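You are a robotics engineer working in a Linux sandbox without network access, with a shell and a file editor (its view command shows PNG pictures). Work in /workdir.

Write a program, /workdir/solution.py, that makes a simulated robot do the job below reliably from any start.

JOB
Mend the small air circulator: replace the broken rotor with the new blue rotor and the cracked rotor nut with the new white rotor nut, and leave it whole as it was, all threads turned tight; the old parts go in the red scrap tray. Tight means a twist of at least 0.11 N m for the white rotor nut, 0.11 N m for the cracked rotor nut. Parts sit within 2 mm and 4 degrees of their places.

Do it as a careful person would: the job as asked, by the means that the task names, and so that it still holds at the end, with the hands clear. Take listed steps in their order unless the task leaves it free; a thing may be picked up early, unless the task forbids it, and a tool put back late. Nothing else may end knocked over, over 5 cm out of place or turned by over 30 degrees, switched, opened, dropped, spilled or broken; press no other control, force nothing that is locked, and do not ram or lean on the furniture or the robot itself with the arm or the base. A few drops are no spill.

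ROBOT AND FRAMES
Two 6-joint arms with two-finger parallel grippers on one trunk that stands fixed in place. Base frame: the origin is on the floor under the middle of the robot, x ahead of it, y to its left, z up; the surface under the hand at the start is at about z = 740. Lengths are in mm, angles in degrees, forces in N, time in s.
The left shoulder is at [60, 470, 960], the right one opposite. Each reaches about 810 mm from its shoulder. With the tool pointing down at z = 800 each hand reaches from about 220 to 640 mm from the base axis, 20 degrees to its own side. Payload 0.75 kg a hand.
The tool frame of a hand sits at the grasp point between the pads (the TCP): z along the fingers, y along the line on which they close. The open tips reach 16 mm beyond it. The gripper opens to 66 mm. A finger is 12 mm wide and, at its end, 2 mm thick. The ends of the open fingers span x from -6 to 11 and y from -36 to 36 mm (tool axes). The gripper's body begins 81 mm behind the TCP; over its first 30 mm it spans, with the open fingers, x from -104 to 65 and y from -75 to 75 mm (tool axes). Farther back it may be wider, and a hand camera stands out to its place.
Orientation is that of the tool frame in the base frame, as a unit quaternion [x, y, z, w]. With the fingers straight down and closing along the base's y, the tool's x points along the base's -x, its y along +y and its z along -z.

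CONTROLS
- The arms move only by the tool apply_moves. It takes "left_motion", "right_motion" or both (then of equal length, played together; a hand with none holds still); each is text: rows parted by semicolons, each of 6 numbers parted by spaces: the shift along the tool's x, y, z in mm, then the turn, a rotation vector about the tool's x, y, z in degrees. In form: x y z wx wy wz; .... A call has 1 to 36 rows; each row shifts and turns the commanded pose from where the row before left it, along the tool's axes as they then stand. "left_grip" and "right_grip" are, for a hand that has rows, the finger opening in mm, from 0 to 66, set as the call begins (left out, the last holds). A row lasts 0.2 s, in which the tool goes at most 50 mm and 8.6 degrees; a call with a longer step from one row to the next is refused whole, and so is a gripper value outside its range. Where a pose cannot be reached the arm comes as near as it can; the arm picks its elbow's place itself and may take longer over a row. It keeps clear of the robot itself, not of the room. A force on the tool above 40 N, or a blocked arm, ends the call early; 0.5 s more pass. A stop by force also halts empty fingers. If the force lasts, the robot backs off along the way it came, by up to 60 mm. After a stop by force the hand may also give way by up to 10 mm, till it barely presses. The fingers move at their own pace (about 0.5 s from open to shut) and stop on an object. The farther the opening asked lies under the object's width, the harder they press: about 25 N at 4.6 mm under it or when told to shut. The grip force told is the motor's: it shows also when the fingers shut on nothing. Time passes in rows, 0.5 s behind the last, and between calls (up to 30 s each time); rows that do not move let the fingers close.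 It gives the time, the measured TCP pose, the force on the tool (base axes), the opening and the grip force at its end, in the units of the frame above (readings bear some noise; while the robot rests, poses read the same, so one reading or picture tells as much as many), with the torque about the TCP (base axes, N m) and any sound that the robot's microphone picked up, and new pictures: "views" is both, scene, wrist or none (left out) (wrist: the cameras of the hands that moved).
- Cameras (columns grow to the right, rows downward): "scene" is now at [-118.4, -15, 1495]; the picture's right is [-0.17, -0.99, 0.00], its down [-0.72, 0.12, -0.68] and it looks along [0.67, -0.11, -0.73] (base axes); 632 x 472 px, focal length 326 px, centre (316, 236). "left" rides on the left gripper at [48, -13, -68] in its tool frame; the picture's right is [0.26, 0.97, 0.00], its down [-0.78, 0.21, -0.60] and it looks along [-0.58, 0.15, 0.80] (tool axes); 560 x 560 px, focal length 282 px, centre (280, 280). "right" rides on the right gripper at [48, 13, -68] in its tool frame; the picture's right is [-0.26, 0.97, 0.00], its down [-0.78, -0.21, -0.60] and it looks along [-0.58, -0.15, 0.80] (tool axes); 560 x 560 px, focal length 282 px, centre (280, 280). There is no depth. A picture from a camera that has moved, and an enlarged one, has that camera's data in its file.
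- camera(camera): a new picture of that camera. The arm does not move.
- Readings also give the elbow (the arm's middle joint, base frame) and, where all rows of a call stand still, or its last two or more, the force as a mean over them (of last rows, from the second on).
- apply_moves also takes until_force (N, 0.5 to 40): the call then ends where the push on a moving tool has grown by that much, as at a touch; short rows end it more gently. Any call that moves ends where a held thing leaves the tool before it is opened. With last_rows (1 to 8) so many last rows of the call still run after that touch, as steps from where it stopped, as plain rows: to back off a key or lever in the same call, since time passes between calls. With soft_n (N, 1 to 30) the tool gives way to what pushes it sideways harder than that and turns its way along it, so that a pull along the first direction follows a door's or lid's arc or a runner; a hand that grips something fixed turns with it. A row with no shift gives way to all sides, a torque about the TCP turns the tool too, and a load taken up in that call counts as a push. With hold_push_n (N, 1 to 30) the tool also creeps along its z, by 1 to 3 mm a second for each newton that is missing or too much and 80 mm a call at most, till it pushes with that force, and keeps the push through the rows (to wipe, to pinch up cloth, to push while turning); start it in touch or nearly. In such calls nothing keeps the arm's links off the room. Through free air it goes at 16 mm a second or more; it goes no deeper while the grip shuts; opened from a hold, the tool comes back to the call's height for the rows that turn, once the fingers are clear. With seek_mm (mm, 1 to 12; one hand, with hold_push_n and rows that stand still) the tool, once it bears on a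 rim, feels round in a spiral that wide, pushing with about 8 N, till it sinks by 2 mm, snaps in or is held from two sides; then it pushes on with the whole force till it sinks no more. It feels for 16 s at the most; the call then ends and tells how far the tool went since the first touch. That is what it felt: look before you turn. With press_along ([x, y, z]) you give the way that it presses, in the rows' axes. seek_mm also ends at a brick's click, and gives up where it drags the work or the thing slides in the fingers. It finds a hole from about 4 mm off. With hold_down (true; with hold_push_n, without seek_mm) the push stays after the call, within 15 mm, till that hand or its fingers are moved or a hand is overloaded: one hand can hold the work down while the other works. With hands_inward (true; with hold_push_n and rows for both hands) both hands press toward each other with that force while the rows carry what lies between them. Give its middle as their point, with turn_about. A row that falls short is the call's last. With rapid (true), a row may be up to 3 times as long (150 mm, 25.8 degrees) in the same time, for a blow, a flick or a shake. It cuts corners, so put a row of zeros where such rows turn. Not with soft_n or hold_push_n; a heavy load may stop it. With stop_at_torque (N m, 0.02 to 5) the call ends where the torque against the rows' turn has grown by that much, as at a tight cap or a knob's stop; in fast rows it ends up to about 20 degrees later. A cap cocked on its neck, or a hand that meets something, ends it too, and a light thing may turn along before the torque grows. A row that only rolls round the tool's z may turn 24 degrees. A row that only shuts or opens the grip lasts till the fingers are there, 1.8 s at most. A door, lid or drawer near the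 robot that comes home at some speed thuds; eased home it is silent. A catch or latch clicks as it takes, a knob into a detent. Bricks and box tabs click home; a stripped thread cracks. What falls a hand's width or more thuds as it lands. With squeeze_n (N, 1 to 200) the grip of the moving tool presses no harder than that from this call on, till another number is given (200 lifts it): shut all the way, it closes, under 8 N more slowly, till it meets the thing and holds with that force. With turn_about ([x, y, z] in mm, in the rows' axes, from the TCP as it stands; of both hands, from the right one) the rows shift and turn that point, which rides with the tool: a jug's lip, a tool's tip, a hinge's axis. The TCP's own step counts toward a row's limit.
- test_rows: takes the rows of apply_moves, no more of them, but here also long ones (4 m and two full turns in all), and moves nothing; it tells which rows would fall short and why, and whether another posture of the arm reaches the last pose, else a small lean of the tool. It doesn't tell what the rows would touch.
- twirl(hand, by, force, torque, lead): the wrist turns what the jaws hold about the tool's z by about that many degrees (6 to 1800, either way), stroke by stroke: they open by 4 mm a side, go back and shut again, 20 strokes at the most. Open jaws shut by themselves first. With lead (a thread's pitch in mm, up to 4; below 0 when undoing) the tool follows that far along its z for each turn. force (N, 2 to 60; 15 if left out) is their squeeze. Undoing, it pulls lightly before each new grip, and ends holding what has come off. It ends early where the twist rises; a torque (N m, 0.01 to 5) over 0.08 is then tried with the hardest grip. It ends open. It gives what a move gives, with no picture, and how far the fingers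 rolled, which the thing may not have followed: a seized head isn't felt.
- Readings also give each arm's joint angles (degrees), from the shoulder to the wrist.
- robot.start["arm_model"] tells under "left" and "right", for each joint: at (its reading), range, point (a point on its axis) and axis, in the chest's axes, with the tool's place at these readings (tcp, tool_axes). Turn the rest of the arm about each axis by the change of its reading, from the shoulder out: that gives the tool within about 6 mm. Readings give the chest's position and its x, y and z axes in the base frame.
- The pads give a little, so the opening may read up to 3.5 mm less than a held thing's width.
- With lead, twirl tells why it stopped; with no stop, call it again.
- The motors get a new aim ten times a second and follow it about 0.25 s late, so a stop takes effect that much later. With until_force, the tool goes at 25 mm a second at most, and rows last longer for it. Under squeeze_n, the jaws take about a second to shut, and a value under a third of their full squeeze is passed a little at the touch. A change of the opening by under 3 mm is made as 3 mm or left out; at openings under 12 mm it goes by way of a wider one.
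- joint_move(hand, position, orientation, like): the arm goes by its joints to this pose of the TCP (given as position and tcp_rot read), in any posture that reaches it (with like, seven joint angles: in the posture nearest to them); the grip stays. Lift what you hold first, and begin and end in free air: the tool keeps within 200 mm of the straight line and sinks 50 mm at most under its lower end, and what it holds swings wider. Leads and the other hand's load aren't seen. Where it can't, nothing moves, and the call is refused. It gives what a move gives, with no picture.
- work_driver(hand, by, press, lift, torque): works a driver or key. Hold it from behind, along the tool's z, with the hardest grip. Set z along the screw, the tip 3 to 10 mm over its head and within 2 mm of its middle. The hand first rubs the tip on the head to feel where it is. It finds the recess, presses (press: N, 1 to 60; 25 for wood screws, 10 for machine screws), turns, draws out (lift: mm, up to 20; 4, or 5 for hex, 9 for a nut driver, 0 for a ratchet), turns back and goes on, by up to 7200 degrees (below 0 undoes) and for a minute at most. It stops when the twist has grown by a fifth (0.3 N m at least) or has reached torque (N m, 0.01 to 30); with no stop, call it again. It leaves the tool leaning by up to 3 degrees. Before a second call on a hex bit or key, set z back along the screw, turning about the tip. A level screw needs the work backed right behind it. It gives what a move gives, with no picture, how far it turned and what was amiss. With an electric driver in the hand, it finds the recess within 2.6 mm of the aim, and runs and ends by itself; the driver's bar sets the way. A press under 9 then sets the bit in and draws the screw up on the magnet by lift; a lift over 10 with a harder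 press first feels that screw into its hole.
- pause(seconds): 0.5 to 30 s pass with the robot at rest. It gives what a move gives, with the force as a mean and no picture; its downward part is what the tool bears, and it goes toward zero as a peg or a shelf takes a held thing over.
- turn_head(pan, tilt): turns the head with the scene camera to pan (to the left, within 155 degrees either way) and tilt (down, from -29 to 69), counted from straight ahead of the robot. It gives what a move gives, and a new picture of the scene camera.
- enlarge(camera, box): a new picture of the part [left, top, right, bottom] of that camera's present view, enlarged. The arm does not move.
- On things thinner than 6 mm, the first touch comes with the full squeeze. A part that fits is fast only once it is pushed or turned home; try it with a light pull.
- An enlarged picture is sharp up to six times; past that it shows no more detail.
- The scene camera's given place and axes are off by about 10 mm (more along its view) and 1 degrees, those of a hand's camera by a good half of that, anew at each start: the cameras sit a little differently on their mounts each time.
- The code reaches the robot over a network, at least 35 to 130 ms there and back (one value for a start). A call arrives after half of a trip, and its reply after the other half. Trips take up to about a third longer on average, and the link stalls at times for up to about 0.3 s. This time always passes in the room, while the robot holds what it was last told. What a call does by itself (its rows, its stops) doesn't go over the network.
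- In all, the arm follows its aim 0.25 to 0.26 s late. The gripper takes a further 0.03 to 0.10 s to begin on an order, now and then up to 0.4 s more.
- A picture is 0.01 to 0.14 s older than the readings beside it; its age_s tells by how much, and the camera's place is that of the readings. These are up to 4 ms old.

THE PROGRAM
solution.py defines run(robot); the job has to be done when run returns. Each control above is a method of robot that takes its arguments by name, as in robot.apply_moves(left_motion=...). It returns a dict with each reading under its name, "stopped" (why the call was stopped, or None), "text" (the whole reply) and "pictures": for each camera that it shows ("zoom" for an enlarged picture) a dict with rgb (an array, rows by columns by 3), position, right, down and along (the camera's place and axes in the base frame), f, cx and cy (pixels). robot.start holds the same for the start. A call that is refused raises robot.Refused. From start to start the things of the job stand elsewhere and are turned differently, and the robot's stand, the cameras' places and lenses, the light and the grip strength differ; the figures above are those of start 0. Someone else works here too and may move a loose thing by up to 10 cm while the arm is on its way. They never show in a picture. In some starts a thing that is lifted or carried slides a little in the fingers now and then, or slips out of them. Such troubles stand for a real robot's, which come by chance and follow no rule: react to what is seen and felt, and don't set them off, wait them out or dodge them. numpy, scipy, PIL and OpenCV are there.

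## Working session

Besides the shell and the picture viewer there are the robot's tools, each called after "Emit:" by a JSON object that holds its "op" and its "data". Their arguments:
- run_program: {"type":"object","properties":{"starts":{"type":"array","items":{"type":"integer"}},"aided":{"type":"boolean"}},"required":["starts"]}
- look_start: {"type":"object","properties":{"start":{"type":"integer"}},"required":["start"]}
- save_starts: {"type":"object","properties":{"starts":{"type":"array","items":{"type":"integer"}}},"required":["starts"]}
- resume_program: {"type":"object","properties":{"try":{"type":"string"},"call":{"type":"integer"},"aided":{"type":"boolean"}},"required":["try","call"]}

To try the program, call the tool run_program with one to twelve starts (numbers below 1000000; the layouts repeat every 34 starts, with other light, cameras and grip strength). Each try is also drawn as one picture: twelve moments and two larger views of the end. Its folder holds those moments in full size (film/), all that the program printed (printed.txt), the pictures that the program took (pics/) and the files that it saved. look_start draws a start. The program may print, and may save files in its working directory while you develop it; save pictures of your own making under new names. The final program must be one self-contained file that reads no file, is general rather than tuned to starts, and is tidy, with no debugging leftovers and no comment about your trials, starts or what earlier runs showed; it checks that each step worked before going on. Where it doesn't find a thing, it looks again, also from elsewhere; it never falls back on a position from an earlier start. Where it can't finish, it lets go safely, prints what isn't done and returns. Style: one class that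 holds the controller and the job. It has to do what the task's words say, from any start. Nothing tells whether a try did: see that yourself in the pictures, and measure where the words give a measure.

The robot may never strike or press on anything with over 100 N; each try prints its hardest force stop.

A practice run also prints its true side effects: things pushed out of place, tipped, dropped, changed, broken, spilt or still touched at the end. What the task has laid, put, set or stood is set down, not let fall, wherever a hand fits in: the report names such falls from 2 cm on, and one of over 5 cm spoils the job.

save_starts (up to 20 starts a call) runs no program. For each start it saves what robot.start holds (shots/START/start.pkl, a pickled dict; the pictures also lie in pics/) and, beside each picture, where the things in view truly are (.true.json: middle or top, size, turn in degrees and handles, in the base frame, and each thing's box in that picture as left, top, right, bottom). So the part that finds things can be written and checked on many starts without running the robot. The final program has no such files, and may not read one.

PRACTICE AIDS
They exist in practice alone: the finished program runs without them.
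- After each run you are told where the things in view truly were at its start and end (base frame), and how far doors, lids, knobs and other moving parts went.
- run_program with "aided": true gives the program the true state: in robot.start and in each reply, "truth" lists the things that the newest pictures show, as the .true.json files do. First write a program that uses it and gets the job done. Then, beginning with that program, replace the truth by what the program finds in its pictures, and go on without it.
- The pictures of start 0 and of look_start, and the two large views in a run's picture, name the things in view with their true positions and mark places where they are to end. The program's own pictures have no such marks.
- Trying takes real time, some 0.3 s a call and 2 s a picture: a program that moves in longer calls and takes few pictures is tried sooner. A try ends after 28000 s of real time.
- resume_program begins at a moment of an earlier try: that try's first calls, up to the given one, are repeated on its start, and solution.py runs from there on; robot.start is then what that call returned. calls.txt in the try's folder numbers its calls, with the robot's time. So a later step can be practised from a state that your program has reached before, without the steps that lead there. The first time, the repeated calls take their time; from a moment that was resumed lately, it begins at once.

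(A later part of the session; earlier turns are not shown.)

```bash
cd /workdir && cp -r src src_v20 && ./fin.sh && cp solution.py old/solution_v20.py && cat src/head.py
```

```text
"""Mend the small air circulator: exchange its rotor and rotor nut, and close it again.

Places are given in the work frame: its origin is on the parts board under the fan's
shaft, its axes run along the board's edges. Each arm is calibrated against the fan
with its own camera, and every part is measured in the hand before it is fitted.
"""
from contextlib import suppress
from functools import partial
from types import SimpleNamespace

import cv2
import numpy as np
from numpy.linalg import inv, norm
from scipy.spatial.transform import Rotation

# The arms: the six joints in use, their friction and sag (degrees) and stiffness (N mm / degree).
JOINTS = [0, 1, 3, 4, 5, 6]
FRICTION = np.array([0.25, 0.55, 0.55, 0.1, 0.15, 0.25])
SAG = np.array([0, -0.92, -0.6, 0, 0, 0])
SAG_PER_REACH = np.array([0, -0.0027, -0.0005, 0, 0, 0])
STIFFNESS = np.array([750, 4600, 3950, 180, 650, 180])
# Calibration: the camera on the hand (6), the joint offsets (6) and the arm's mount (6).
FIT_SPREAD = np.array([6, 6, 6, 0.7, 0.7, 0.7, 1, 1, 1, 3, 3, 3, 18, 18, 8, 1, 1, 1])
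VIEW_NOISE = np.array([0.2, 0.2, 0.2, 0.06, 0.06, 0.06])
BOARD_HEIGHT = 749
HOVER = 35
UP = np.array([0.0, 0.0, 1.0])

# Colours, as weights on the white-balanced red, green and blue, and on the redness regardless of shade.
WHITE = np.array([1, 1, 1, 0]) / 3
DARK = -WHITE
ORANGE = np.array([1.0, 0, -1, 0])
BLUE = -ORANGE
TEAL = np.array([-1.0, 1, 0, 0])
YELLOW = np.array([0, 1.0, -1, 0])
RED = np.array([0, 0, 0, 1.0])
ANY = np.zeros(4)

# The hand, in the tool's frame: one finger's edges and hull (from its pad), and corners of the body.
FINGER_EDGES = np.array([[[8.35, 1.18, 15.88], [13.77, 11.19, -9.43]],
                         [[5.95, 0.35, 16.42], [-1.98, 0.12, 15.69]],
                         [[-1.5, 0.16, 15.85], [-15.85, 3.72, -27.81]]])
FINGERTIP = np.array([3.0, 0, 16])
FINGER_HULL = np.array([[-3, -0.3, 17.5], [9.5, -0.3, 17.5], [10, 4, 17.5], [-24, 4, -50], [27, 6, -50],
                        [27, 55, -45], [-24, 55, -45]])
FINGER_CORNERS = np.array([[11, 3, 16], [-6, 3, 16], [14, 12, -10], [20, 25, -35], [-18, 25, -35]])
BODY_CORNERS = np.array([[x, y, -81] for x in (-30, -10, 10, 30) for y in (35, 55, 75)]
                        + [[x, y, z] for x in (-65, -85, -106) for y in (8, 25) for z in (-81, -110, -140)]
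                        + [[x, y, z] for x in (-50, 0, 50) for y in (0, 50) for z in (-130, -180, -230)])
CAMERA_CORNERS = np.array([[x, y, z] for x in (-11, 11) for y in (-11, 11) for z in (0, -18)])

# The work place. Bulk is given as upright cylinders: x, y, radius, top.
BOARD = np.array([[-183.8, -308.8], [143.8, 438.8]])
HOLDERS = np.array([[-130.0, -185, 0], [-130, -245, 0]])
TRAY, TRAY_FLOOR = (129, 80), 4
TABLE_LEVEL, WALL = -9, -590
GUARD_RESTS = np.array([[x, -420.0, TABLE_LEVEL] for x in (-20, -100, 90)])
GUARD_GATE = np.array([-10.0, -230, 30])
LUGS = np.array([[0.0, -92, 0], [0, 92, 0]])
FAN_FOOT, RIM_GRIP = 58, np.array([-78.5, 0, 97])
FAN_BULK = np.array([[0, 0, 83, 101], [0, -92, 12, 108], [0, 92, 12, 108], [-90, 0, 12, 99], [90, 0, 12, 99]])

THREAD_PITCH, THREAD_LENGTH, TIGHT = 1.0, 6.1, 0.11
STROKE = 135
FINE_STEP = 0.8
# The hand's greatest lean from a pin's axis at which the pin goes into its lug, and the heading
# from the arm's bearing at which a lying pin can be gripped so with the wrist well bent.
PIN_LEAN, PIN_HEADING = 40, 95

# Outlooks for calibrating: the place looked at, heading from the arm's bearing, lean, distance.
RIGHT_OUTLOOKS = [(60 * UP, 0, 20, 200), (60 * UP, 70, 20, 150), (60 * UP, -70, 20, 150),
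                  (136 * UP, -70, 5, 55), (136 * UP, 70, 5, 55), (136 * UP, 0, 30, 55),
                  (HOLDERS[1], 0, 5, 55), (HOLDERS[1], 70, 0, 55), (HOLDERS[1], -70, 0, 55)]
LEFT_OUTLOOKS = [(np.array([-60, 100, 60.0]), 0, 20, 200), (60 * UP, 0, 35, 200),
                 (np.array([-60, 100, 60.0]), 40, 15, 150), (136 * UP, 0, 45, 60)]

# Turned parts, as (radius, height) over their foot, and the corners of one rotor blade.
PIN = [(1.56, 0), (2.82, 2.1), (2.82, 11), (7, 11), (7, 21.3), (8.5, 21.3), (8.5, 23), (5, 24.5)]
NUT = [(12.6, 0), (12.6, 12.9), (10, 16.3), (4, 17.8)]
BLADE = np.array([[u, v, 9.1 + 0.33 * v] for u, v in
                  [(24, -10.1), (46.3, -18.6), (60, -10.75), (62.5, 7.7), (51, 22.3), (24, 12.2)]])


def frame(position=(0, 0, 0), rotation=np.eye(3)):
    pose = np.eye(4)
    pose[:3, :3] = rotation
    pose[:3, 3] = position
    return pose


def spin(degrees):
    return cv2.Rodrigues(np.radians(np.asarray(degrees, float)))[0]


def nudge(step):
    """The pose for a shift in mm and a rotation vector in degrees."""
    return frame(step[:3], spin(step[3:6]))


def step_of(pose):
    return np.r_[pose[:3, 3], Rotation.from_matrix(pose[:3, :3]).as_rotvec(degrees=True)]


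def carry(pose, points):
    return np.asarray(points, float) @ pose[:3, :3].T + pose[:3, 3]


def bearing(vector):
    return np.degrees(np.arctan2(vector[1], vector[0]))


def along(heading):
    return np.array([np.cos(np.radians(heading)), np.sin(np.radians(heading)), 0])


def aim(position, heading, lean=0):
    """A tool pose with the fingers down, leaning and looking toward the heading."""
    return frame(position, spin([0, 0, heading]) @ spin([0, -lean, 0]) @ np.diag([-1.0, 1, -1]))


def shifted(pose, shift):
    return frame(shift) @ pose


def upright(place, turn=0):
    return frame(place, spin(turn * UP))


def turn_of(pose):
    return bearing(pose[:3, 0])


def tilt_of(pose):
    return np.degrees(np.arctan2(norm(pose[:2, 2]), pose[2, 2]))


def wrapped(angle):
    return (angle + 180) % 360 - 180


def mirrored(points):
    return np.vstack([points, points * [1, -1, 1]])


def slopes(function, x):
    """The value of a function and its numerical Jacobian."""
    value = function(x)
    return value, np.array([(function(x + 1e-3 * unit) - value) / 1e-3 for unit in np.eye(len(x))]).T


def contrast(inner, outer, colours):
    """By how much the inner samples have more of these colours; for ANY, by how much they differ at all."""
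    change = inner - outer
    return np.where(colours.any(-1), (change * colours).sum(-1), norm(change * (1.7 * WHITE + 1.5 * RED), axis=-1))


# An outline has one row for each edge point: place, tangent, outward direction, colour inside.
def ring(centre, radius, colour, count=32):
    angles = np.arange(count) * 2 * np.pi / count
    out = np.c_[np.cos(angles), np.sin(angles), np.zeros(count)]
    return np.c_[centre + radius * out, np.cross(UP, out), out, np.tile(colour, (count, 1))]


def edge(start, end, out, colour, count):
    start, end = np.asarray(start, float), np.asarray(end, float)
    places = start + np.outer((np.arange(count) + 0.5) / count, end - start)
    return np.c_[places, np.tile(np.r_[(end - start) / norm(end - start), out, colour], (count, 1))]


def rectangle(centre, halves, colour, count):
    rows = []
    for k in range(4):
        out = along(90 * k)
        middle, side = centre + out * halves[k % 2], np.cross(UP, out) * halves[1 - k % 2] * 0.82
        rows.append(edge(middle - side, middle + side, out, colour, count))
    return np.vstack(rows)


def placed(pose, outline):
    rotation = pose[:3, :3].T
    return np.c_[carry(pose, outline[:, :3]), outline[:, 3:6] @ rotation, outline[:, 6:9] @ rotation, outline[:, 9:]]


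def far_side(outline, eye):
    return outline[((outline[:, :3] - eye) * outline[:, 6:9]).sum(1) > 0]


def silhouette(profile, colour, eye):
    """The outline of a turned part as seen from the eye."""
    profile = np.array(profile, float)
    rows = [ring(UP * height, radius, colour, int(16 + 2 * radius)) for radius, height in profile]
    for (r0, z0), (r1, z1) in zip(profile, profile[1:]):
        cosine = (r0 + (r1 - r0) * (eye[2] - z0) / max(z1 - z0, 1e-3)) / max(norm(eye[:2]), 1e-3)
        for side in (1, -1) if z1 - z0 > 2 and abs(cosine) < 0.98 else ():
            out = along(bearing(eye) + side * np.degrees(np.arccos(cosine)))
            rows.append(edge(out * r0 + UP * z0, out * r1 + UP * z1, out, colour, int(z1 - z0)))
    rows = np.vstack(rows)
    rays = rows[:, :3] - eye
    passing = rows[:, None, :3] + (rays / norm(rays, axis=1)[:, None])[:, None] * np.arange(-30, 30, 0.25)[:, None]
    solid = np.interp(passing[..., 2], profile[:, 1], profile[:, 0], 0, 0)
    return rows[(norm(passing[..., :2], axis=2) > solid - 0.03).all(1)]


def rotor_outline(colour, eye):
    """Five blades, less what the hub hides of them, and the bore."""
    blade = np.vstack([edge(a, b, np.cross(b - a, UP) / norm(b - a), colour, int(norm(b - a) / 3.5))
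                       for a, b in zip(BLADE, BLADE[1:])])
    rows = np.vstack([placed(upright(0, 72 * k), blade) for k in range(5)])
    rays = rows[:, :3] - eye
    rows = rows[norm(eye[:2] + rays[:, :2] * (28 - eye[2]) / rays[:, 2:], axis=1) > 19]
    return np.vstack([rows, ring(28 * UP, 3.05, DARK - 0.5 * colour, 24)])


def rim_outline(height, bore, reach=101):
    """The outer edge of the fan's or the guard's rim, with the ends and holes of both lugs."""
    rim = ring(height * UP, 82, WHITE, 120)
    rows = [rim[np.abs(rim[:, 0]) > 14]]
    for lug in LUGS:
        end = lug * reach / 92 + height * UP
        rows += [ring(lug + height * UP, bore, DARK, 20), edge(end - [7, 0, 0], end + [7, 0, 0], lug / 92, WHITE, 5)]
    return np.vstack(rows)


def tray_outline(eye):
    """The tray's rim, which shows the same to any eye."""
    return rectangle(14 * UP, TRAY, RED, 20)


class Setback(Exception):
    """A step of the job did not work."""


class Mender:
    """The controller of both arms, and the job."""

    def __init__(self, robot):
        self.robot = robot
        self.now = robot.start
        self.origin = np.array([0.0, 0.0, BOARD_HEIGHT])
        self.arms = [self.make_arm("left", 1), self.make_arm("right", -1)]
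        self.left, self.right = self.arms
        self.greys, self.head_error, self.twists = {}, np.eye(4), []
        self.stop, self.fan_home = "", None
        self.make_parts()
```

```bash
cd /workdir && sed -n 1,400p src/job.py
```

```text
    # ------------------------------------------------------------------ handling

    def approach(self, arm, part, heading, lean, roll=0):
        """Look at the part from just above, and bring the open fingers round it. Gives their pose there."""
        fitted = part.state == "fitted"
        for _ in range(3):
            place = part.pose[:3, 3]
            pose = self.grip_pose(part, place, heading, lean, roll)
            self.travel(arm, self.raised(arm, pose, pose[2, 3] + HOVER), grip=part.width + 14)
            if fitted and part not in self.pins:
                self.confirm(arm, self.rim)
            if not (part is self.guard and fitted or self.sight(arm, part, 7 if fitted else 30)):
                if part not in self.pins and (part.shaken or not fitted):
                    part.state = "fallen" if fitted or part.refuted else "missing"
                    part.refuted.append(place[:2])
                part.shaken = True
                raise Setback("the %s isn't where it was seen" % part.name)
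            if norm(part.pose[:3, 3] - place) < 10:
                break
        part.refuted.clear()
        pose = self.grip_pose(part, part.pose[:3, 3], heading, lean, roll)
        if part.level < 50 and self.clearance(arm, part, pose) < 2:
            raise Setback("there is no room for the hand at the %s" % part.name)
        self.close_in(arm, part, pose)
        return pose

    def close_in(self, arm, part, pose):
        if not (self.move(arm, pose) and self.centre(arm, self.pinch(part), carry(pose, self.pinch(part)))):
            raise Setback("the fingers met something on the way to the %s" % part.name)

    def seize(self, arm, part, pose):
        """Sink the open fingers to this pose or till they touch, and take the part: so deep, it may slide a little."""
        self.lower(arm, self.pinch(part), carry(pose, self.pinch(part)), 1)
        self.shut_on(arm, part)
        self.take_over(arm, part)

    def shut_on(self, arm, part):
        self.set_grip(arm, 0)
        if abs(arm.gap - part.width) > 3.2:
            self.set_grip(arm, part.width + 14)
            raise Setback("the fingers didn't close on the %s" % part.name)

    def take_over(self, arm, part):
        """Note that the part now rides with the hand, midway between the pads."""
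        part.in_hand = inv(self.tool(arm)) @ part.pose
        part.in_hand[1, 3] -= carry(part.in_hand, (part.grip + 5) * UP)[1]
        arm.held, part.state, part.shaken, part.taken_at = part, "held", False, self.tool(arm)

    def pick(self, arm, part, plan):
        height = part.entry + 15 if part.state == "fitted" else 15
        self.seize(arm, part, shifted(self.approach(arm, part, plan.headings[0], plan.lean), -part.room * UP))
        if part is self.guard and part.level > 50 and self.holds_fast(arm, 6):
            self.release(arm, "fitted", part.level)
            for pin in self.pins:
                pin.latched = None
            raise Setback("the guard is still held by a pin")
        self.lift(arm, height)

    def lift(self, arm, height):
        """Lift the part just taken, and draw it out if it lay under the fan's rim."""
        self.rise(arm, height)
        place, fan = arm.held.pose[:3, 3], self.bulk(arm.held)[:len(FAN_BULK)]
        overlap = (fan[:, 2] - norm(fan[:, :2] - place[:2], axis=1)).max() + arm.held.radius + 4
        if overlap > 0 and place[2] < 20:
            self.move(arm, shifted(self.tool(arm), 1.5 * overlap * along(bearing(place[:2] - fan[0, :2]))), free=False)

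    def release(self, arm, state, level):
        part, arm.held = arm.held, None
        pose = self.tool(arm) @ part.in_hand
        part.pose, part.level, part.state = upright(np.r_[pose[:2, 3], level], turn_of(pose)), level, state
        self.set_grip(arm, part.width + 14)
        self.follow_fan()
        self.rise(arm, part.height - part.grip + 10)

    def set_down(self, arm, target, heading):
        part = arm.held
        self.travel(arm, shifted(self.carry_pose(part, target, heading), 30 * UP))
        stands = (self.measure_hold(arm) or part is self.guard) and part not in self.pins
        self.move(arm, shifted(self.carry_pose(part, target, heading), -0.5 * UP), pace=10, free=False)
        self.release(arm, "loose" if stands else "fallen", target[2, 3])

    def land(self, arm, heading, offset=0):
        """Bring the held part over its seat and step it down till it is blocked. Yields its place from the mouth."""
        part = arm.held

        def over(height):
            place = self.seat_of(part) + offset + (part.entry + height) * UP
            return self.carry_pose(part, frame(place, self.fan.pose[:3, :3]), heading)

        if part in self.pins:
            self.sight_guard()
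        self.travel(arm, over(24))
        if not self.measure_hold(arm):
            raise Setback("the %s isn't seen in the fingers" % part.name)
        if part is self.new_nut:
            self.confirm(arm, self.rim, 8)
        self.move(arm, over(12))
        foot, mouth = part.in_hand[:3, 3], self.seat_of(part) + part.entry * UP
        place, lag = carry(self.tool(arm), foot) - mouth, 0
        while lag < (4 if self.now[arm.name + "_wrist_force"][2] > 3.5 else 16) and not self.stop:
            yield place
            skew = turn_of(inv(self.fan.pose) @ self.tool(arm) @ part.in_hand) * (heading is None)
            self.glide(arm, foot, (place - offset) * (place[2] > 0), skew * (place[2] > 0))
            before, place = place, carry(self.tool(arm), foot) - mouth
            lag = max(0, lag + FINE_STEP - (before - place)[2])

    def insert(self, arm, heading):
        """Put the held part into its seat. Where it is blocked, come down anew on the likeliest untried spot."""
        part = arm.held
        spots = np.array([[x, y, 0] for x in range(-12, 13) for y in range(-12, 13)]) / 3
        odds = np.exp(-norm(spots, axis=1) ** 2 / 3.5)
        for _ in range(7):
            likeliest = spots[(np.exp(-norm(spots[:, None] - spots, axis=2) ** 4) @ odds).argmax()]
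            for place in self.land(arm, heading, likeliest):
                if place[2] < -part.bite - 2.5:
                    break
            depth = -place[2]
            if part is self.new_nut and depth > -1:
                mouth = self.seat_of(part) + part.entry * UP
                depth = mouth[2] - self.lower(arm, part.in_hand[:3, 3], mouth + np.r_[place[:2], -4.5], 4)
            if depth > part.bite or part is self.new_nut and depth > -1 and self.holds_fast(arm):
                return
            odds *= 1 - 0.85 * np.exp(-norm((spots - place)[:, :2], axis=1) ** 4)
        raise Setback("the %s doesn't go into its place" % part.name)

    def pin_depths(self):
        """How deep in their holes the pins that hang in the held guard should be."""
        guard = inv(self.fan.pose) @ self.tool(self.right) @ self.guard.in_hand
        return self.guard.seat[2] + self.guard.entry - carry(guard, LUGS)[:, 2]

    def pin_patches(self):
        """How the pins in the held guard look from the hand: the log of their brightness, on a dark ground."""
        view = self.look(self.right)
        view.pose, view.hidden = inv(self.tool(self.right) @ self.guard.in_hand) @ view.pose, 0 * view.hidden
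        patches = np.array([shown * (colours @ [1, 0, -1.8, 0] > 0.06) * (4 + np.log(colours[..., 0] + 0.05))
                            for colours, shown, _ in (self.level_view(view, lug + 17 * UP, 24, 0.5) for lug in LUGS)])
        in_view = self.shown(view, self.project(view, carry(inv(view.pose), 0.96 * LUGS + 11 * UP)))
        if not patches[in_view].any((1, 2)).all():
            raise Setback("a pin is missing from the guard")
        return patches

    def pins_enter(self):
        """Step the guard down till both pins are well into their holes. Tells whether they still hang as they did."""
        hanging, checked = None, 1.3
        for _ in self.land(self.right, None):
            depths = self.pin_depths()
            if hanging is None:
                hanging = self.pin_patches()
            elif depths.max() > checked + 0.5:
                patches, checked = self.pin_patches(), depths.max()
                changed, covered = np.abs(patches - hanging) > 0.25, patches + hanging > 0
                if (changed.sum((1, 2)) > covered.sum((1, 2)) / 3 + 10).any():
                    break
                if depths.min() > 2.8:
                    return True
        return False

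    def land_guard(self):
        """Lower the guard onto the fan. A pin left beside its hole would topple, so draw back from any such landing."""
        arm, guard = self.right, self.guard
        for _ in range(8):
            if self.pins_enter():
                foot = guard.in_hand[:3, 3]
                goal = np.r_[carry(self.tool(arm), foot)[:2], self.seat_of(guard)[2] - 2]
                self.lower(arm, foot, goal, 3)
                if self.pin_depths().min() < guard.entry - 1.5:
                    self.rock(arm, 1.5)
                    self.lower(arm, foot, goal, 4)
                if self.pin_depths().min() > guard.bite:
                    return
        raise Setback("the guard doesn't go into its place")

    def holds_fast(self, arm, force=4):
        """Pull lightly on the held part. Tells whether it stayed; otherwise the hand is a little higher now."""
        foot = arm.held.in_hand[:3, 3]
        low = carry(self.tool(arm), foot)
        for pull in range(0, force + 1, 2):
            self.creep(arm, foot, low + 5 * UP, -pull)
            if carry(self.tool(arm), foot)[2] > low[2] + 2.8:
                return False
        self.relax(arm)
        return True

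    def need(self, arm, part, places, leans=range(0, 51, 5)):
        plan = self.plan(arm, part, places, leans)
        if plan is None:
            raise Setback("the %s hand finds no way to hold the %s" % (arm.name, part.name))
        self.park(self.other(arm))
        return plan

    def carry_to(self, arm, part, place):
        """Pick the part up unless it is in the hand. Gives the heading for holding it at the place."""
        if arm.held is not part:
            plan = self.need(arm, part, [part.pose[:3, 3], place])
            part.lean = plan.lean
            self.pick(arm, part, plan)
        return self.need(arm, part, [place], [part.lean]).headings[0]

    def bring_within_reach(self, arm, part, place, leans):
        """Have a part stand where this arm can pick it up for the place, moving it with either arm if need be."""
        if arm.held is not part and not self.plan(arm, part, [part.pose[:3, 3], place], leans):
            self.set_aside(self.way_to(part, self.handiest), part)
            self.retrieve(part)
        self.put_fan_back()

    def way_to(self, part, planner):
        """What the planner gives for a part, after the open fan has been slid out of the way if need be."""
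        if not planner(part) and self.guard.state != "fitted" and part.pose[2, 3] < 30:
            place = self.place_for_fan(part, planner)
            if place is not None:
                self.fan_home = self.fan.pose[:3, 3] if self.fan_home is None else self.fan_home
                self.slide_fan(place)
        way = planner(part)
        if not way:
            raise Setback("neither hand can get at the %s" % part.name)
        return way

    def slide_fan(self, place):
        """Slide the open fan on its board by the rim, till it is seen near the place."""
        arm = self.right
        for _ in range(3):
            self.survey()
            shift = (place - self.fan.pose[:3, 3]) * [1, 1, 0]
            if abs(shift @ along(self.azimuth(arm, place))) < 15:
                return
            self.travel(arm, shifted(self.rim_grip(), 25 * UP), grip=self.rim.width + 28)
            self.close_in(arm, self.rim, self.rim_grip())
            self.shut_on(arm, self.rim)
            start, way = self.tool(arm), along(bearing(shift)) + 0.4 * UP
            self.move(arm, shifted(start, shift), 5, False, wound=self.winding(arm, self.pinch(self.rim), 5, way))
            self.fan.pose = shifted(self.fan.pose, (self.tool(arm) - start)[:3, 3] * [1, 1, 0])
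            self.let_go(self.rim)
        raise Setback("the fan doesn't slide on its board")

    def put_fan_back(self):
        if self.fan_home is not None:
            self.slide_fan(self.fan_home)
            self.fan_home = None

    def set_aside(self, arm, part):
        """Set a part down: the guard on a rest, any other where the hands reach it. A pin is laid flat."""
        if part in self.pins:
            self.hold_anyhow(part, part.lean - np.copysign(80, part.lean))
        spot = self.guard_rest() if part is self.guard else self.free_spot(arm, part)
        heading = self.carry_to(arm, part, spot)
        if part is self.guard:
            if self.tool(arm)[1, 3] > GUARD_GATE[1]:
                self.travel(arm, self.carry_pose(part, frame(self.fan.pose[:3, 3] + GUARD_GATE), None))
            self.skim(spot)
        self.set_down(arm, frame(spot), None if part is self.guard else heading)

    def hold_anyhow(self, part, lean):
        """Have a small part set down with the hand near this lean, whichever way up that leaves it."""
        part.lean = np.clip(lean, -30, 45)
        part.in_hand = inv(self.grip_pose(self.new_nut, 0, 0, part.lean))

    def skim(self, place):
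        """Beside the fan, carry the guard low: a long fall would throw its loose pins out."""
        arm, guard = self.right, self.guard
        self.rise(arm, GUARD_GATE[2] - carry(self.tool(arm), guard.in_hand[:3, 3])[2])
        self.move(arm, self.carry_pose(guard, frame(np.r_[place[:2], GUARD_GATE[2]]), None))

    # ------------------------------------------------------------------ fallen parts

    def retrieve(self, part):
        """Find a part that is missing. One that has fallen is stood up again; a pin goes back into the guard."""
        if part.state == "missing":
            self.search(part)
        for _ in range(5):
            if part.state != "fallen" or len(part.refuted) > 6:
                break
            seen = self.examine(part)
            if part in self.pins and self.under_guard(part, seen):
                self.set_aside(self.right, self.guard)
            elif seen:
                part.state = self.state_of(part)
                if part.state == "fallen":
                    self.stand_up(part)
        if part.state == "fallen":
            raise Setback("the fallen %s %s" % (part.name, "isn't found" if part.refuted else "doesn't stand up"))

    def under_guard(self, pin, seen):
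        """Whether the resting guard bars the way to a fallen pin, or may be what hides it."""
        middle = carry(inv(self.guard.pose) @ pin.pose, pin.core * UP * seen)
        return norm(middle[:2]) < 110 and middle[2] < 14 or len(pin.refuted) in (3, 5)

    def state_of(self, part):
        """What has become of a fallen part, by the pose in which it was seen."""
        place, middle = part.pose[:3, 3], carry(part.pose, part.core * UP)
        if part in (self.old_nut, self.old_rotor) and self.beside_tray(middle) < -0.8 * part.radius and middle[2] < 30:
            return "scrapped"
        if tilt_of(part.pose) > (25 if part.radius < 20 else 3):
            return "fallen"
        if part is self.old_nut and norm((place - self.seat_of(part))[:2]) < 3:
            part.proud = np.clip(place[2] - part.seat[2], 1, THREAD_LENGTH)
            return "fitted"
        if part in self.pins and norm(place - self.seat_of(part)) < 6:
            part.shaken = False
            return "fitted"
        return "loose" if abs(place[2] - part.level) < 4 and part not in (self.guard, *self.pins) else "fallen"

    def stand_up(self, part):
        """Pick a part up however it lies. Unless it can go to its place so, set it down to be had more easily."""
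        arm, part.lean, pose = self.way_to(part, self.plan_fallen)
        part.shaken = True
        self.park(self.other(arm))
        self.travel(arm, pose @ frame(-2 * HOVER * UP), grip=part.width + 14)
        self.close_in(arm, part, pose)
        self.seize(arm, part, pose)
        if part is self.guard and part.in_hand[1, 1] < 0:
            part.in_hand = part.in_hand @ upright(0, 180)
        self.lift(arm, 25)
        goes_in = part in self.pins and arm is self.right and abs(part.lean) <= PIN_LEAN
        if goes_in and self.plan(arm, part, [self.seat_of(part)], [part.lean]):
            self.insert(arm, self.carry_to(arm, part, self.seat_of(part)))
            self.release(arm, "fitted", part.level)
        elif part.radius > 20 or part in self.pins:
            self.set_aside(arm, part)
        elif arm is self.left is self.taker(part):
            self.hold_anyhow(part, 0)
        else:
            self.hold_anyhow(part, part.lean)
            self.set_aside(arm, part)
            part.state = "fallen"

    def sight_guard(self):
        """Measure the guard on its rest from above. Gives the view."""
        arm, guard = self.right, self.guard
        self.travel(arm, self.outlook(arm, guard.pose[:3, 3], 0, 0, 150), grip=None if arm.held else 66)
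        view = self.look(arm)
        if not self.locate(view, guard, 30) and not arm.held:
            guard.state = "fallen"
            raise Setback("the guard isn't seen on its rest")
        return view

    def check_pins(self):
        """See whether the guard on its rest has both pins, and put back any that toppled or fell out."""
        for _ in range(5):
            view = self.sight_guard()
            for span in (20, 7):
                self.locate(view, self.guard, 30)
                for pin in self.pins:
                    score = self.blob_map(view, RED, self.seat_of(pin) + 20 * UP, 8, span, 1)[0].max()
                    if score > 0.1 and not pin.shaken:
                        pin.state = "fitted"
                    elif pin.state == "fitted":
                        pin.state, pin.pose = "fallen", self.guard.pose
            if all(pin.state == "fitted" for pin in self.pins):
                return
            self.retrieve(next(pin for pin in self.pins if pin.state != "fitted"))
        raise Setback("a guard pin doesn't stay in its lug")

    # ------------------------------------------------------------------ turning

    def stand_over(self, part, roll):
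        """Bring the open right hand round a part on the fan's axis, as upright as the reach allows."""
        heading = self.azimuth(self.right, part.pose[:3, 3])
        part.lean = self.least_lean(part, heading, 15)
        self.park(self.left)
        self.approach(self.right, part, heading, part.lean, roll)

    def twist(self, part, roll, push=0, pace=21):
        """Roll the right hand to this angle from its arm's bearing, while it pushes down on the part."""
        arm = self.right
        path = np.linspace(arm.q, np.r_[arm.q[:5], -roll], int(abs(roll + arm.q[5]) / pace) + 2)
        self.follow(arm, [arm.q] * (2 if push else 0) + list(path), wound=self.winding(arm, self.pinch(part), push),
                    rapid=True)
        if self.stop and "left the tool" not in self.stop:
            raise Setback("the hand was stopped at the %s" % part.name)

    def let_go(self, part):
        self.relax(self.right)
        self.set_grip(self.right, part.width + 14)

    def wrench(self, part, turn, push):
        """Turn a part on the fan's axis while pushing down on it. Gives how far the fan turned along."""
        before = turn_of(self.fan.pose)
        self.stand_over(part, -turn / 2)
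        self.shut_on(self.right, part)
        self.twist(part, turn / 2, push, pace=4)
        self.let_go(part)
        self.fan.pose = self.fan.pose @ upright(0, turn / 2)
        self.survey()
        return wrapped(turn_of(self.fan.pose) - before)

    def turn_fan_back(self):
        """Turn the closed fan by the guard's hub to how it stood; should the hub slip, bear some of its weight."""
        for pull in (1, 2, 3, 4):
            turn = turn_of(self.fan.pose)
            if abs(turn) > 12:
                self.wrench(self.guard, -turn, -pull)
        if abs(turn_of(self.fan.pose)) > 25:
            raise Setback("the fan doesn't turn back on its board")

    def swing_back(self, nut, roll):
        """Let go of the nut, turn the open hand back and centre it for the next stroke."""
        arm, point = self.right, self.pinch(nut)
        self.let_go(nut)
        self.twist(nut, roll)
```

```bash
cd /workdir && sed -n 400,780p src/job.py
```

```text
        self.twist(nut, roll)
        if not self.sight(arm, self.rim, 6):
            self.confirm(arm, self.rim, 24)
        if not self.centre(arm, point, carry(self.grip_pose(nut, nut.pose[:3, 3], 0, nut.lean), point)):
            raise Setback("the hand doesn't come to rest round the %s" % nut.name)

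    def follow_thread(self, nut, turn):
        nut.proud = np.clip(nut.proud + turn / 360 * THREAD_PITCH, 0, THREAD_LENGTH)
        self.follow_fan()

    def unscrew(self):
        """Undo the cracked nut. Once free it would topple if let go, so the thread has to end in mid-stroke."""
        arm, nut = self.right, self.old_nut
        self.survey()
        for push in (10, 16, 22) if nut.proud == 0 else ():
            turned = self.wrench(nut, 28, push)
            if turned < 8:
                break
            self.wrench(nut, -turned, 0)
        first = ((THREAD_LENGTH - nut.proud) / THREAD_PITCH * 360 + 0.75 * STROKE) % (2 * STROKE)
        self.stand_over(nut, STROKE - first)
        for turn in [first] + 15 * [2 * STROKE]:
            self.shut_on(arm, nut)
            self.twist(nut, STROKE, 8)
            self.follow_thread(nut, turn)
            if nut.proud == THREAD_LENGTH and self.comes_off(nut):
                return
            self.swing_back(nut, -STROKE)
        raise Setback("the cracked nut doesn't come off")

    def comes_off(self, nut):
        """Lift the gripped nut a little, and keep it if the fan stays behind."""
        arm, low = self.right, self.tool(self.right)
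        self.take_over(arm, nut)
        for _ in range(3):
            self.rise(arm, 9)
            if self.tool(arm)[2, 3] > low[2, 3] + 5 and self.sight(arm, self.rim, 4):
                nut.lean, nut.in_hand = 0, frame(nut.in_hand[:3, 3], aim(0, 0)[:3, :3])
                self.rise(arm, 12)
                return True
        self.move(arm, low, free=False)
        arm.held, nut.state = None, "fitted"
        return False

    def screw_on(self):
        """Run the white nut down till its twist shows it tight, and find it tight again under a new grip."""
        arm, nut = self.right, self.new_nut
        self.survey()
        self.stand_over(nut, STROKE)
        tight = False
        for _ in range(14):
            self.shut_on(arm, nut)
            if nut.proud - STROKE / 180 * THREAD_PITCH > 0.5:
                self.turn_down(nut, STROKE, -STROKE, 21)
            else:
                was_tight = tight
                end, tight = self.feel_down(nut, 3 if tight else 10)
                if was_tight and tight and STROKE - end < 40:
                    self.let_go(nut)
                    return
            self.swing_back(nut, STROKE)
        raise Setback("the white nut doesn't get tight")

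    def turn_down(self, nut, start, end, pace):
        """Turn the nut on with the fan pressed down. Gives its twist beyond the wrist's usual friction."""
        self.twist(nut, end, 10, pace)
        self.follow_thread(nut, end - start)
        self.twists.append(self.now["right_ft_torque"][2])
        return self.twists[-1] - np.median(self.twists)

    def feel_down(self, nut, step):
        """Make a stroke in short steps till the twist is high, or stays raised as the fan slips.

        Gives the last roll, and whether that happened.
        """
        roll, raised = STROKE, 0
        start = self.tool(self.right)
        while roll - step >= -STROKE and norm((self.tool(self.right) - start)[:2, 3]) < 7:
            twist = self.turn_down(nut, roll, roll - step, 8)
            roll, raised = roll - step, raised + step if twist > TIGHT else 0
            if twist > 1.8 * TIGHT or raised > 22:
                return roll, True
            step = 3.5 if twist > 0.6 * TIGHT else min(2 * step, 10)
        return roll, False

    # ------------------------------------------------------------------ the steps

    def prepare(self):
        for arm in self.arms:
            self.park(arm)
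        if not self.right.views:
            self.find_fan()
            self.calibrate(self.right, RIGHT_OUTLOOKS)
            self.park(self.right)
        if not self.left.views:
            self.calibrate(self.left, LEFT_OUTLOOKS)
        for thing in (self.new_nut, self.new_rotor, self.tray):
            self.search(thing)

    def loosen_pin(self, pin):
        """Draw a pin out of its catch, and leave it standing in the guard's lug to ride along."""
        for _ in range(3 if pin.latched is not False else 0):
            self.pry_pin(pin)
            if not pin.latched:
                pin.latched = False
                return
        if pin.latched:
            raise Setback("the guard pin doesn't come loose")

    def pry_pin(self, pin):
        """Grip the pin with the fingertips on the lug and lean the hand back, so that they lever it out.

        That force stays within the fan, which a pull would tip.
        """
        arm, point, place, heading = self.right, self.pinch(pin), self.seat_of(pin), turn_of(self.fan.pose)
        if self.least_lean(pin, heading) > 3:
            heading += np.copysign(45, self.azimuth(arm, place) - heading)
        self.park(self.left)
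        self.approach(arm, pin, heading, self.least_lean(pin, heading))
        self.set_grip(arm, pin.width + 4)
        self.lower(arm, point, np.r_[pin.pose[:2, 3], pin.level + 13], 4)
        self.shut_on(arm, pin)
        start, pivot, leaned = self.tool(arm), carry(self.tool(arm), point), 0
        for loose in (not pin.latched for _ in range(6)):
            self.lean_over(start, pivot, heading, leaned + np.array([1.3, 2.7, 4]), self.winding(arm, point, 5))
            leaned += 4
            if loose and (leaned > 12 or pin.latched is False):
                break
        low = carry(self.tool(arm), point)
        for pull in (0, 2):
            if not pin.latched and carry(self.tool(arm), point)[2] < low[2] + 0.8:
                self.creep(arm, point, low + 2 * UP, -pull)
        self.lower(arm, point, low + 2.5 * UP, 2)
        self.relax(arm)
        self.set_grip(arm, pin.width + 10)
        if norm(carry(self.tool(arm), point)[:2] - low[:2]) > 2.5:
            self.settle(arm, point, low + 1.5 * UP, 1.5, 3)
        self.rise(arm, 20)

    def lean_over(self, start, pivot, heading, angles, wound):
        """Lean the right hand from its starting pose through these angles, about a pivot."""
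        arm = self.right
        path = [self.joints_for(arm, frame(pivot, spin(along(heading - 90) * angle)) @ shifted(start, -pivot))
                for angle in angles]
        self.follow(arm, [arm.q] + [q for q in path if q is not None], wound=wound)

    def lay_guard_aside(self):
        if self.guard.state == "fitted":
            for pin in self.pins:
                self.loosen_pin(pin)
            self.survey()
            self.pins_stand()
            self.set_aside(self.right, self.guard)
        self.retrieve(self.guard)
        self.check_pins()

    def scrap(self, part, offset):
        """Lay an old part in the tray with the left hand, and see that it is there."""
        arm = self.left
        self.retrieve(part)
        if part is self.old_nut and part.state == "fitted":
            self.unscrew()
            self.set_aside(self.right, part)
            self.retrieve(part)
        if part.state != "scrapped":
            self.bring_within_reach(arm, part, carry(self.tray.pose, offset), range(0, 36, 5))
            heading = self.carry_to(arm, part, carry(self.tray.pose, offset))
            self.travel(arm, self.raised(arm, self.carry_pose(part, self.tray.pose @ frame(offset), heading), 150))
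            self.find_tray()
            self.set_down(arm, self.tray.pose @ frame(offset), heading)
            part.state = "scrapped"
        self.check_tray([part])

    def find_tray(self):
        for _ in range(2):
            view = self.overview()
            if self.locate(view, self.tray, 110):
                return view
            self.search(self.tray)
        raise Setback("the scrap tray isn't seen clearly")

    def check_tray(self, parts):
        self.park(self.left)
        view = self.find_tray()
        for part in parts:
            score, places = self.tint_map(view, part, self.tray.pose[:3, 3], 140)
            best = np.unravel_index(score.argmax(), score.shape)
            if score[best] < 0.15 or self.beside_tray(places[best]) > -8:
                part.state = "fallen"
                raise Setback("the %s isn't seen in the tray" % part.name)

    def fit_rotor(self):
        """The rotor in the hand hides the fan, so the fan is measured first."""
        arm, rotor = self.right, self.new_rotor
        self.retrieve(rotor)
        self.bring_within_reach(arm, rotor, self.seat_of(rotor), range(0, 21, 5))
        self.survey()
        heading = self.carry_to(arm, rotor, self.seat_of(rotor))
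        self.insert(arm, heading)
        self.move(arm, self.carry_pose(rotor, frame(self.seat_of(rotor)), heading), pace=6, free=False)
        self.release(arm, "fitted", rotor.seat[2])
        self.check_seat(rotor)

    def check_seat(self, part):
        """Look from above the fan whether the part sits right down in its place."""
        self.survey()
        part.shaken = not self.sight(self.right, part, 4) or norm(part.pose[:3, 3] - self.seat_of(part)) > 3
        if part.shaken:
            raise Setback("the %s isn't seen sitting in its place" % part.name)

    def fit_nut(self):
        if self.new_nut.state != "fitted":
            self.start_nut()
        self.screw_on()
        self.check_seat(self.new_nut)

    def start_nut(self):
        arm, nut = self.right, self.new_nut
        self.retrieve(nut)
        self.bring_within_reach(arm, nut, self.seat_of(nut), range(0, 21, 5))
        heading = self.carry_to(arm, nut, self.seat_of(nut))
        for _ in range(3):
            self.insert(arm, heading)
            foot = nut.in_hand[:3, 3]
            axis = frame(carry(self.tool(arm), foot))
            turned = axis @ upright(0, -30) @ inv(axis) @ self.tool(arm)
            self.move(arm, turned, free=False, wound=self.winding(arm, foot, 6))
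            if self.holds_fast(arm):
                nut.proud = THREAD_LENGTH
                self.release(arm, "fitted", nut.seat[2])
                return
        raise Setback("the white nut doesn't take the thread")

    def fit_guard(self):
        """The guard in the hand hides the fan, so the fan is measured first."""
        arm, guard = self.right, self.guard
        self.lay_guard_aside()
        self.put_fan_back()
        self.survey()
        self.carry_to(arm, guard, self.seat_of(guard))
        self.skim(self.fan.pose[:3, 3] + GUARD_GATE)
        self.land_guard()
        self.relax(arm)
        self.release(arm, "fitted", guard.seat[2])
        self.check_seat(guard)
        if not self.pins_stand():
            raise Setback("a guard pin has toppled in its lug")

    def pins_stand(self):
        """See from above the fan, and in doubt from close by, whether both pins stand in their lugs."""
        for pin in self.pins:
            pin.shaken = not self.sight(self.right, pin, 4)
        return all([self.inspect_pin(pin) for pin in self.pins if pin.shaken])

    def fasten_guard(self):
        for _ in range(2):
            for pin in self.pins[::-1]:
                if not pin.latched:
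                    self.press_pin(pin)
            self.turn_fan_back()

    def inspect_pin(self, pin):
        """Bring the open right hand over a pin, and measure it. Tells whether it stands in its lug."""
        arm = self.right
        plan = self.need(arm, pin, [self.seat_of(pin)])
        pose = aim(self.seat_of(pin) + pin.height * UP, plan.headings[0], plan.lean) @ frame(-FINGERTIP)
        self.travel(arm, self.raised(arm, pose, pose[2, 3] + 14), grip=pin.width + 14)
        pin.shaken = not self.sight(arm, pin, 7)
        return not pin.shaken

    def press_pin(self, pin):
        """Press the pin with the shut fingertips till its catch is heard, or it bears more than any catch would."""
        arm, top, tip = self.right, self.seat_of(pin) + 24.5 * UP, FINGERTIP
        if not self.inspect_pin(pin):
            raise Setback("the guard pin isn't seen standing in its lug")
        self.set_grip(arm, 0)
        self.settle(arm, tip, pin.pose[:3, 3] + 30 * UP, 1, 5)
        for force in (8, 16, 26):
            if not pin.latched:
                height = self.lower(arm, tip, np.r_[pin.pose[:2, 3], top[2] - 4], force)
                bears = force > 20 and self.now["right_wrist_force"][2] > 15
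                pin.latched = pin.latched or bears and height < top[2] + 2
        self.relax(arm)
        self.rise(arm, 20)
        if not pin.latched:
            raise Setback("the guard pin doesn't snap home")

    def check_all(self):
        """Look once more at the closed fan and the tray, and bring the hands clear."""
        for part, offset in self.scrap_places():
            if part.state != "scrapped":
                self.scrap(part, offset)
        self.check_seat(self.guard)
        self.park(self.right)
        self.check_tray([self.old_nut, self.old_rotor])

    def scrap_places(self):
        return [(self.old_nut, [-75, 0, TRAY_FLOOR]), (self.old_rotor, [30, 0, TRAY_FLOOR])]

    def steps(self):
        return [("finding the fan and the parts", self.prepare),
                ("taking off the guard", self.lay_guard_aside),
                *[("putting the %s in the tray" % part.name, partial(self.scrap, part, offset))
                  for part, offset in self.scrap_places()],
                ("fitting the blue rotor", self.fit_rotor),
                ("screwing the white nut on tight", self.fit_nut),
                ("fitting the guard", self.fit_guard),
                ("pressing the guard pins home", self.fasten_guard),
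                ("checking the work", self.check_all)]

    # ------------------------------------------------------------------ the job

    def withdraw(self):
        """Stop pressing and bring both hands clear of the work."""
        for arm in self.arms:
            if self.tool(arm)[2, 3] < 150:
                self.relax(arm)
                if not arm.held and arm.gap > 5:
                    self.set_grip(arm, min(arm.gap + 5, 66))
                self.rise(arm, 40)
        for arm in self.arms:
            self.park(arm)

    def empty_hand(self, arm):
        """Set down what the hand holds; where no place is found for it, lay it back where it was taken."""
        part = arm.held
        for _ in range(2):
            with suppress(Setback):
                if arm.held:
                    self.set_aside(arm, part)
        if arm.held:
            self.travel(arm, self.raised(arm, part.taken_at, part.taken_at[2, 3] + HOVER))
            self.move(arm, part.taken_at, pace=6, free=False)
            self.release(arm, "fallen", part.level)

    def recover(self):
        """After a setback, draw back, empty the hands and see whether the fan still stands where it did."""
        for arm in self.arms:
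            arm.sag, arm.friction = arm.sag * (SAG != 0), FRICTION
        self.withdraw()
        if self.right.views:
            before = self.fan.pose
            if self.locate(self.overview(), self.rim, 110) and norm((self.fan.pose - before)[:2, 3]) < 8:
                self.fan.pose = before
                self.follow_fan()
            for arm in self.arms:
                self.empty_hand(arm)
            if self.guard.state != "fallen":
                self.survey()

    def attempt(self, name, step):
        for tries in range(8):
            try:
                if tries:
                    self.recover()
                step()
                return True
            except (Setback, ValueError, cv2.error) as setback:
                print("While %s: %s." % (name, setback))
        return False

    def give_up(self):
        """Set down whatever is in the hands, and bring them clear."""
        with suppress(Setback):
            self.withdraw()
        for arm in self.arms:
            for action in (self.empty_hand, self.park):
                with suppress(Setback):
                    action(arm)

    def run(self):
        steps = self.steps()
        for k, (name, step) in enumerate(steps):
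            if not self.attempt(name, step):
                self.give_up()
                print("Not done: %s." % "; ".join(name for name, _ in steps[k:]))
                return
        print("The air circulator is mended.")
```

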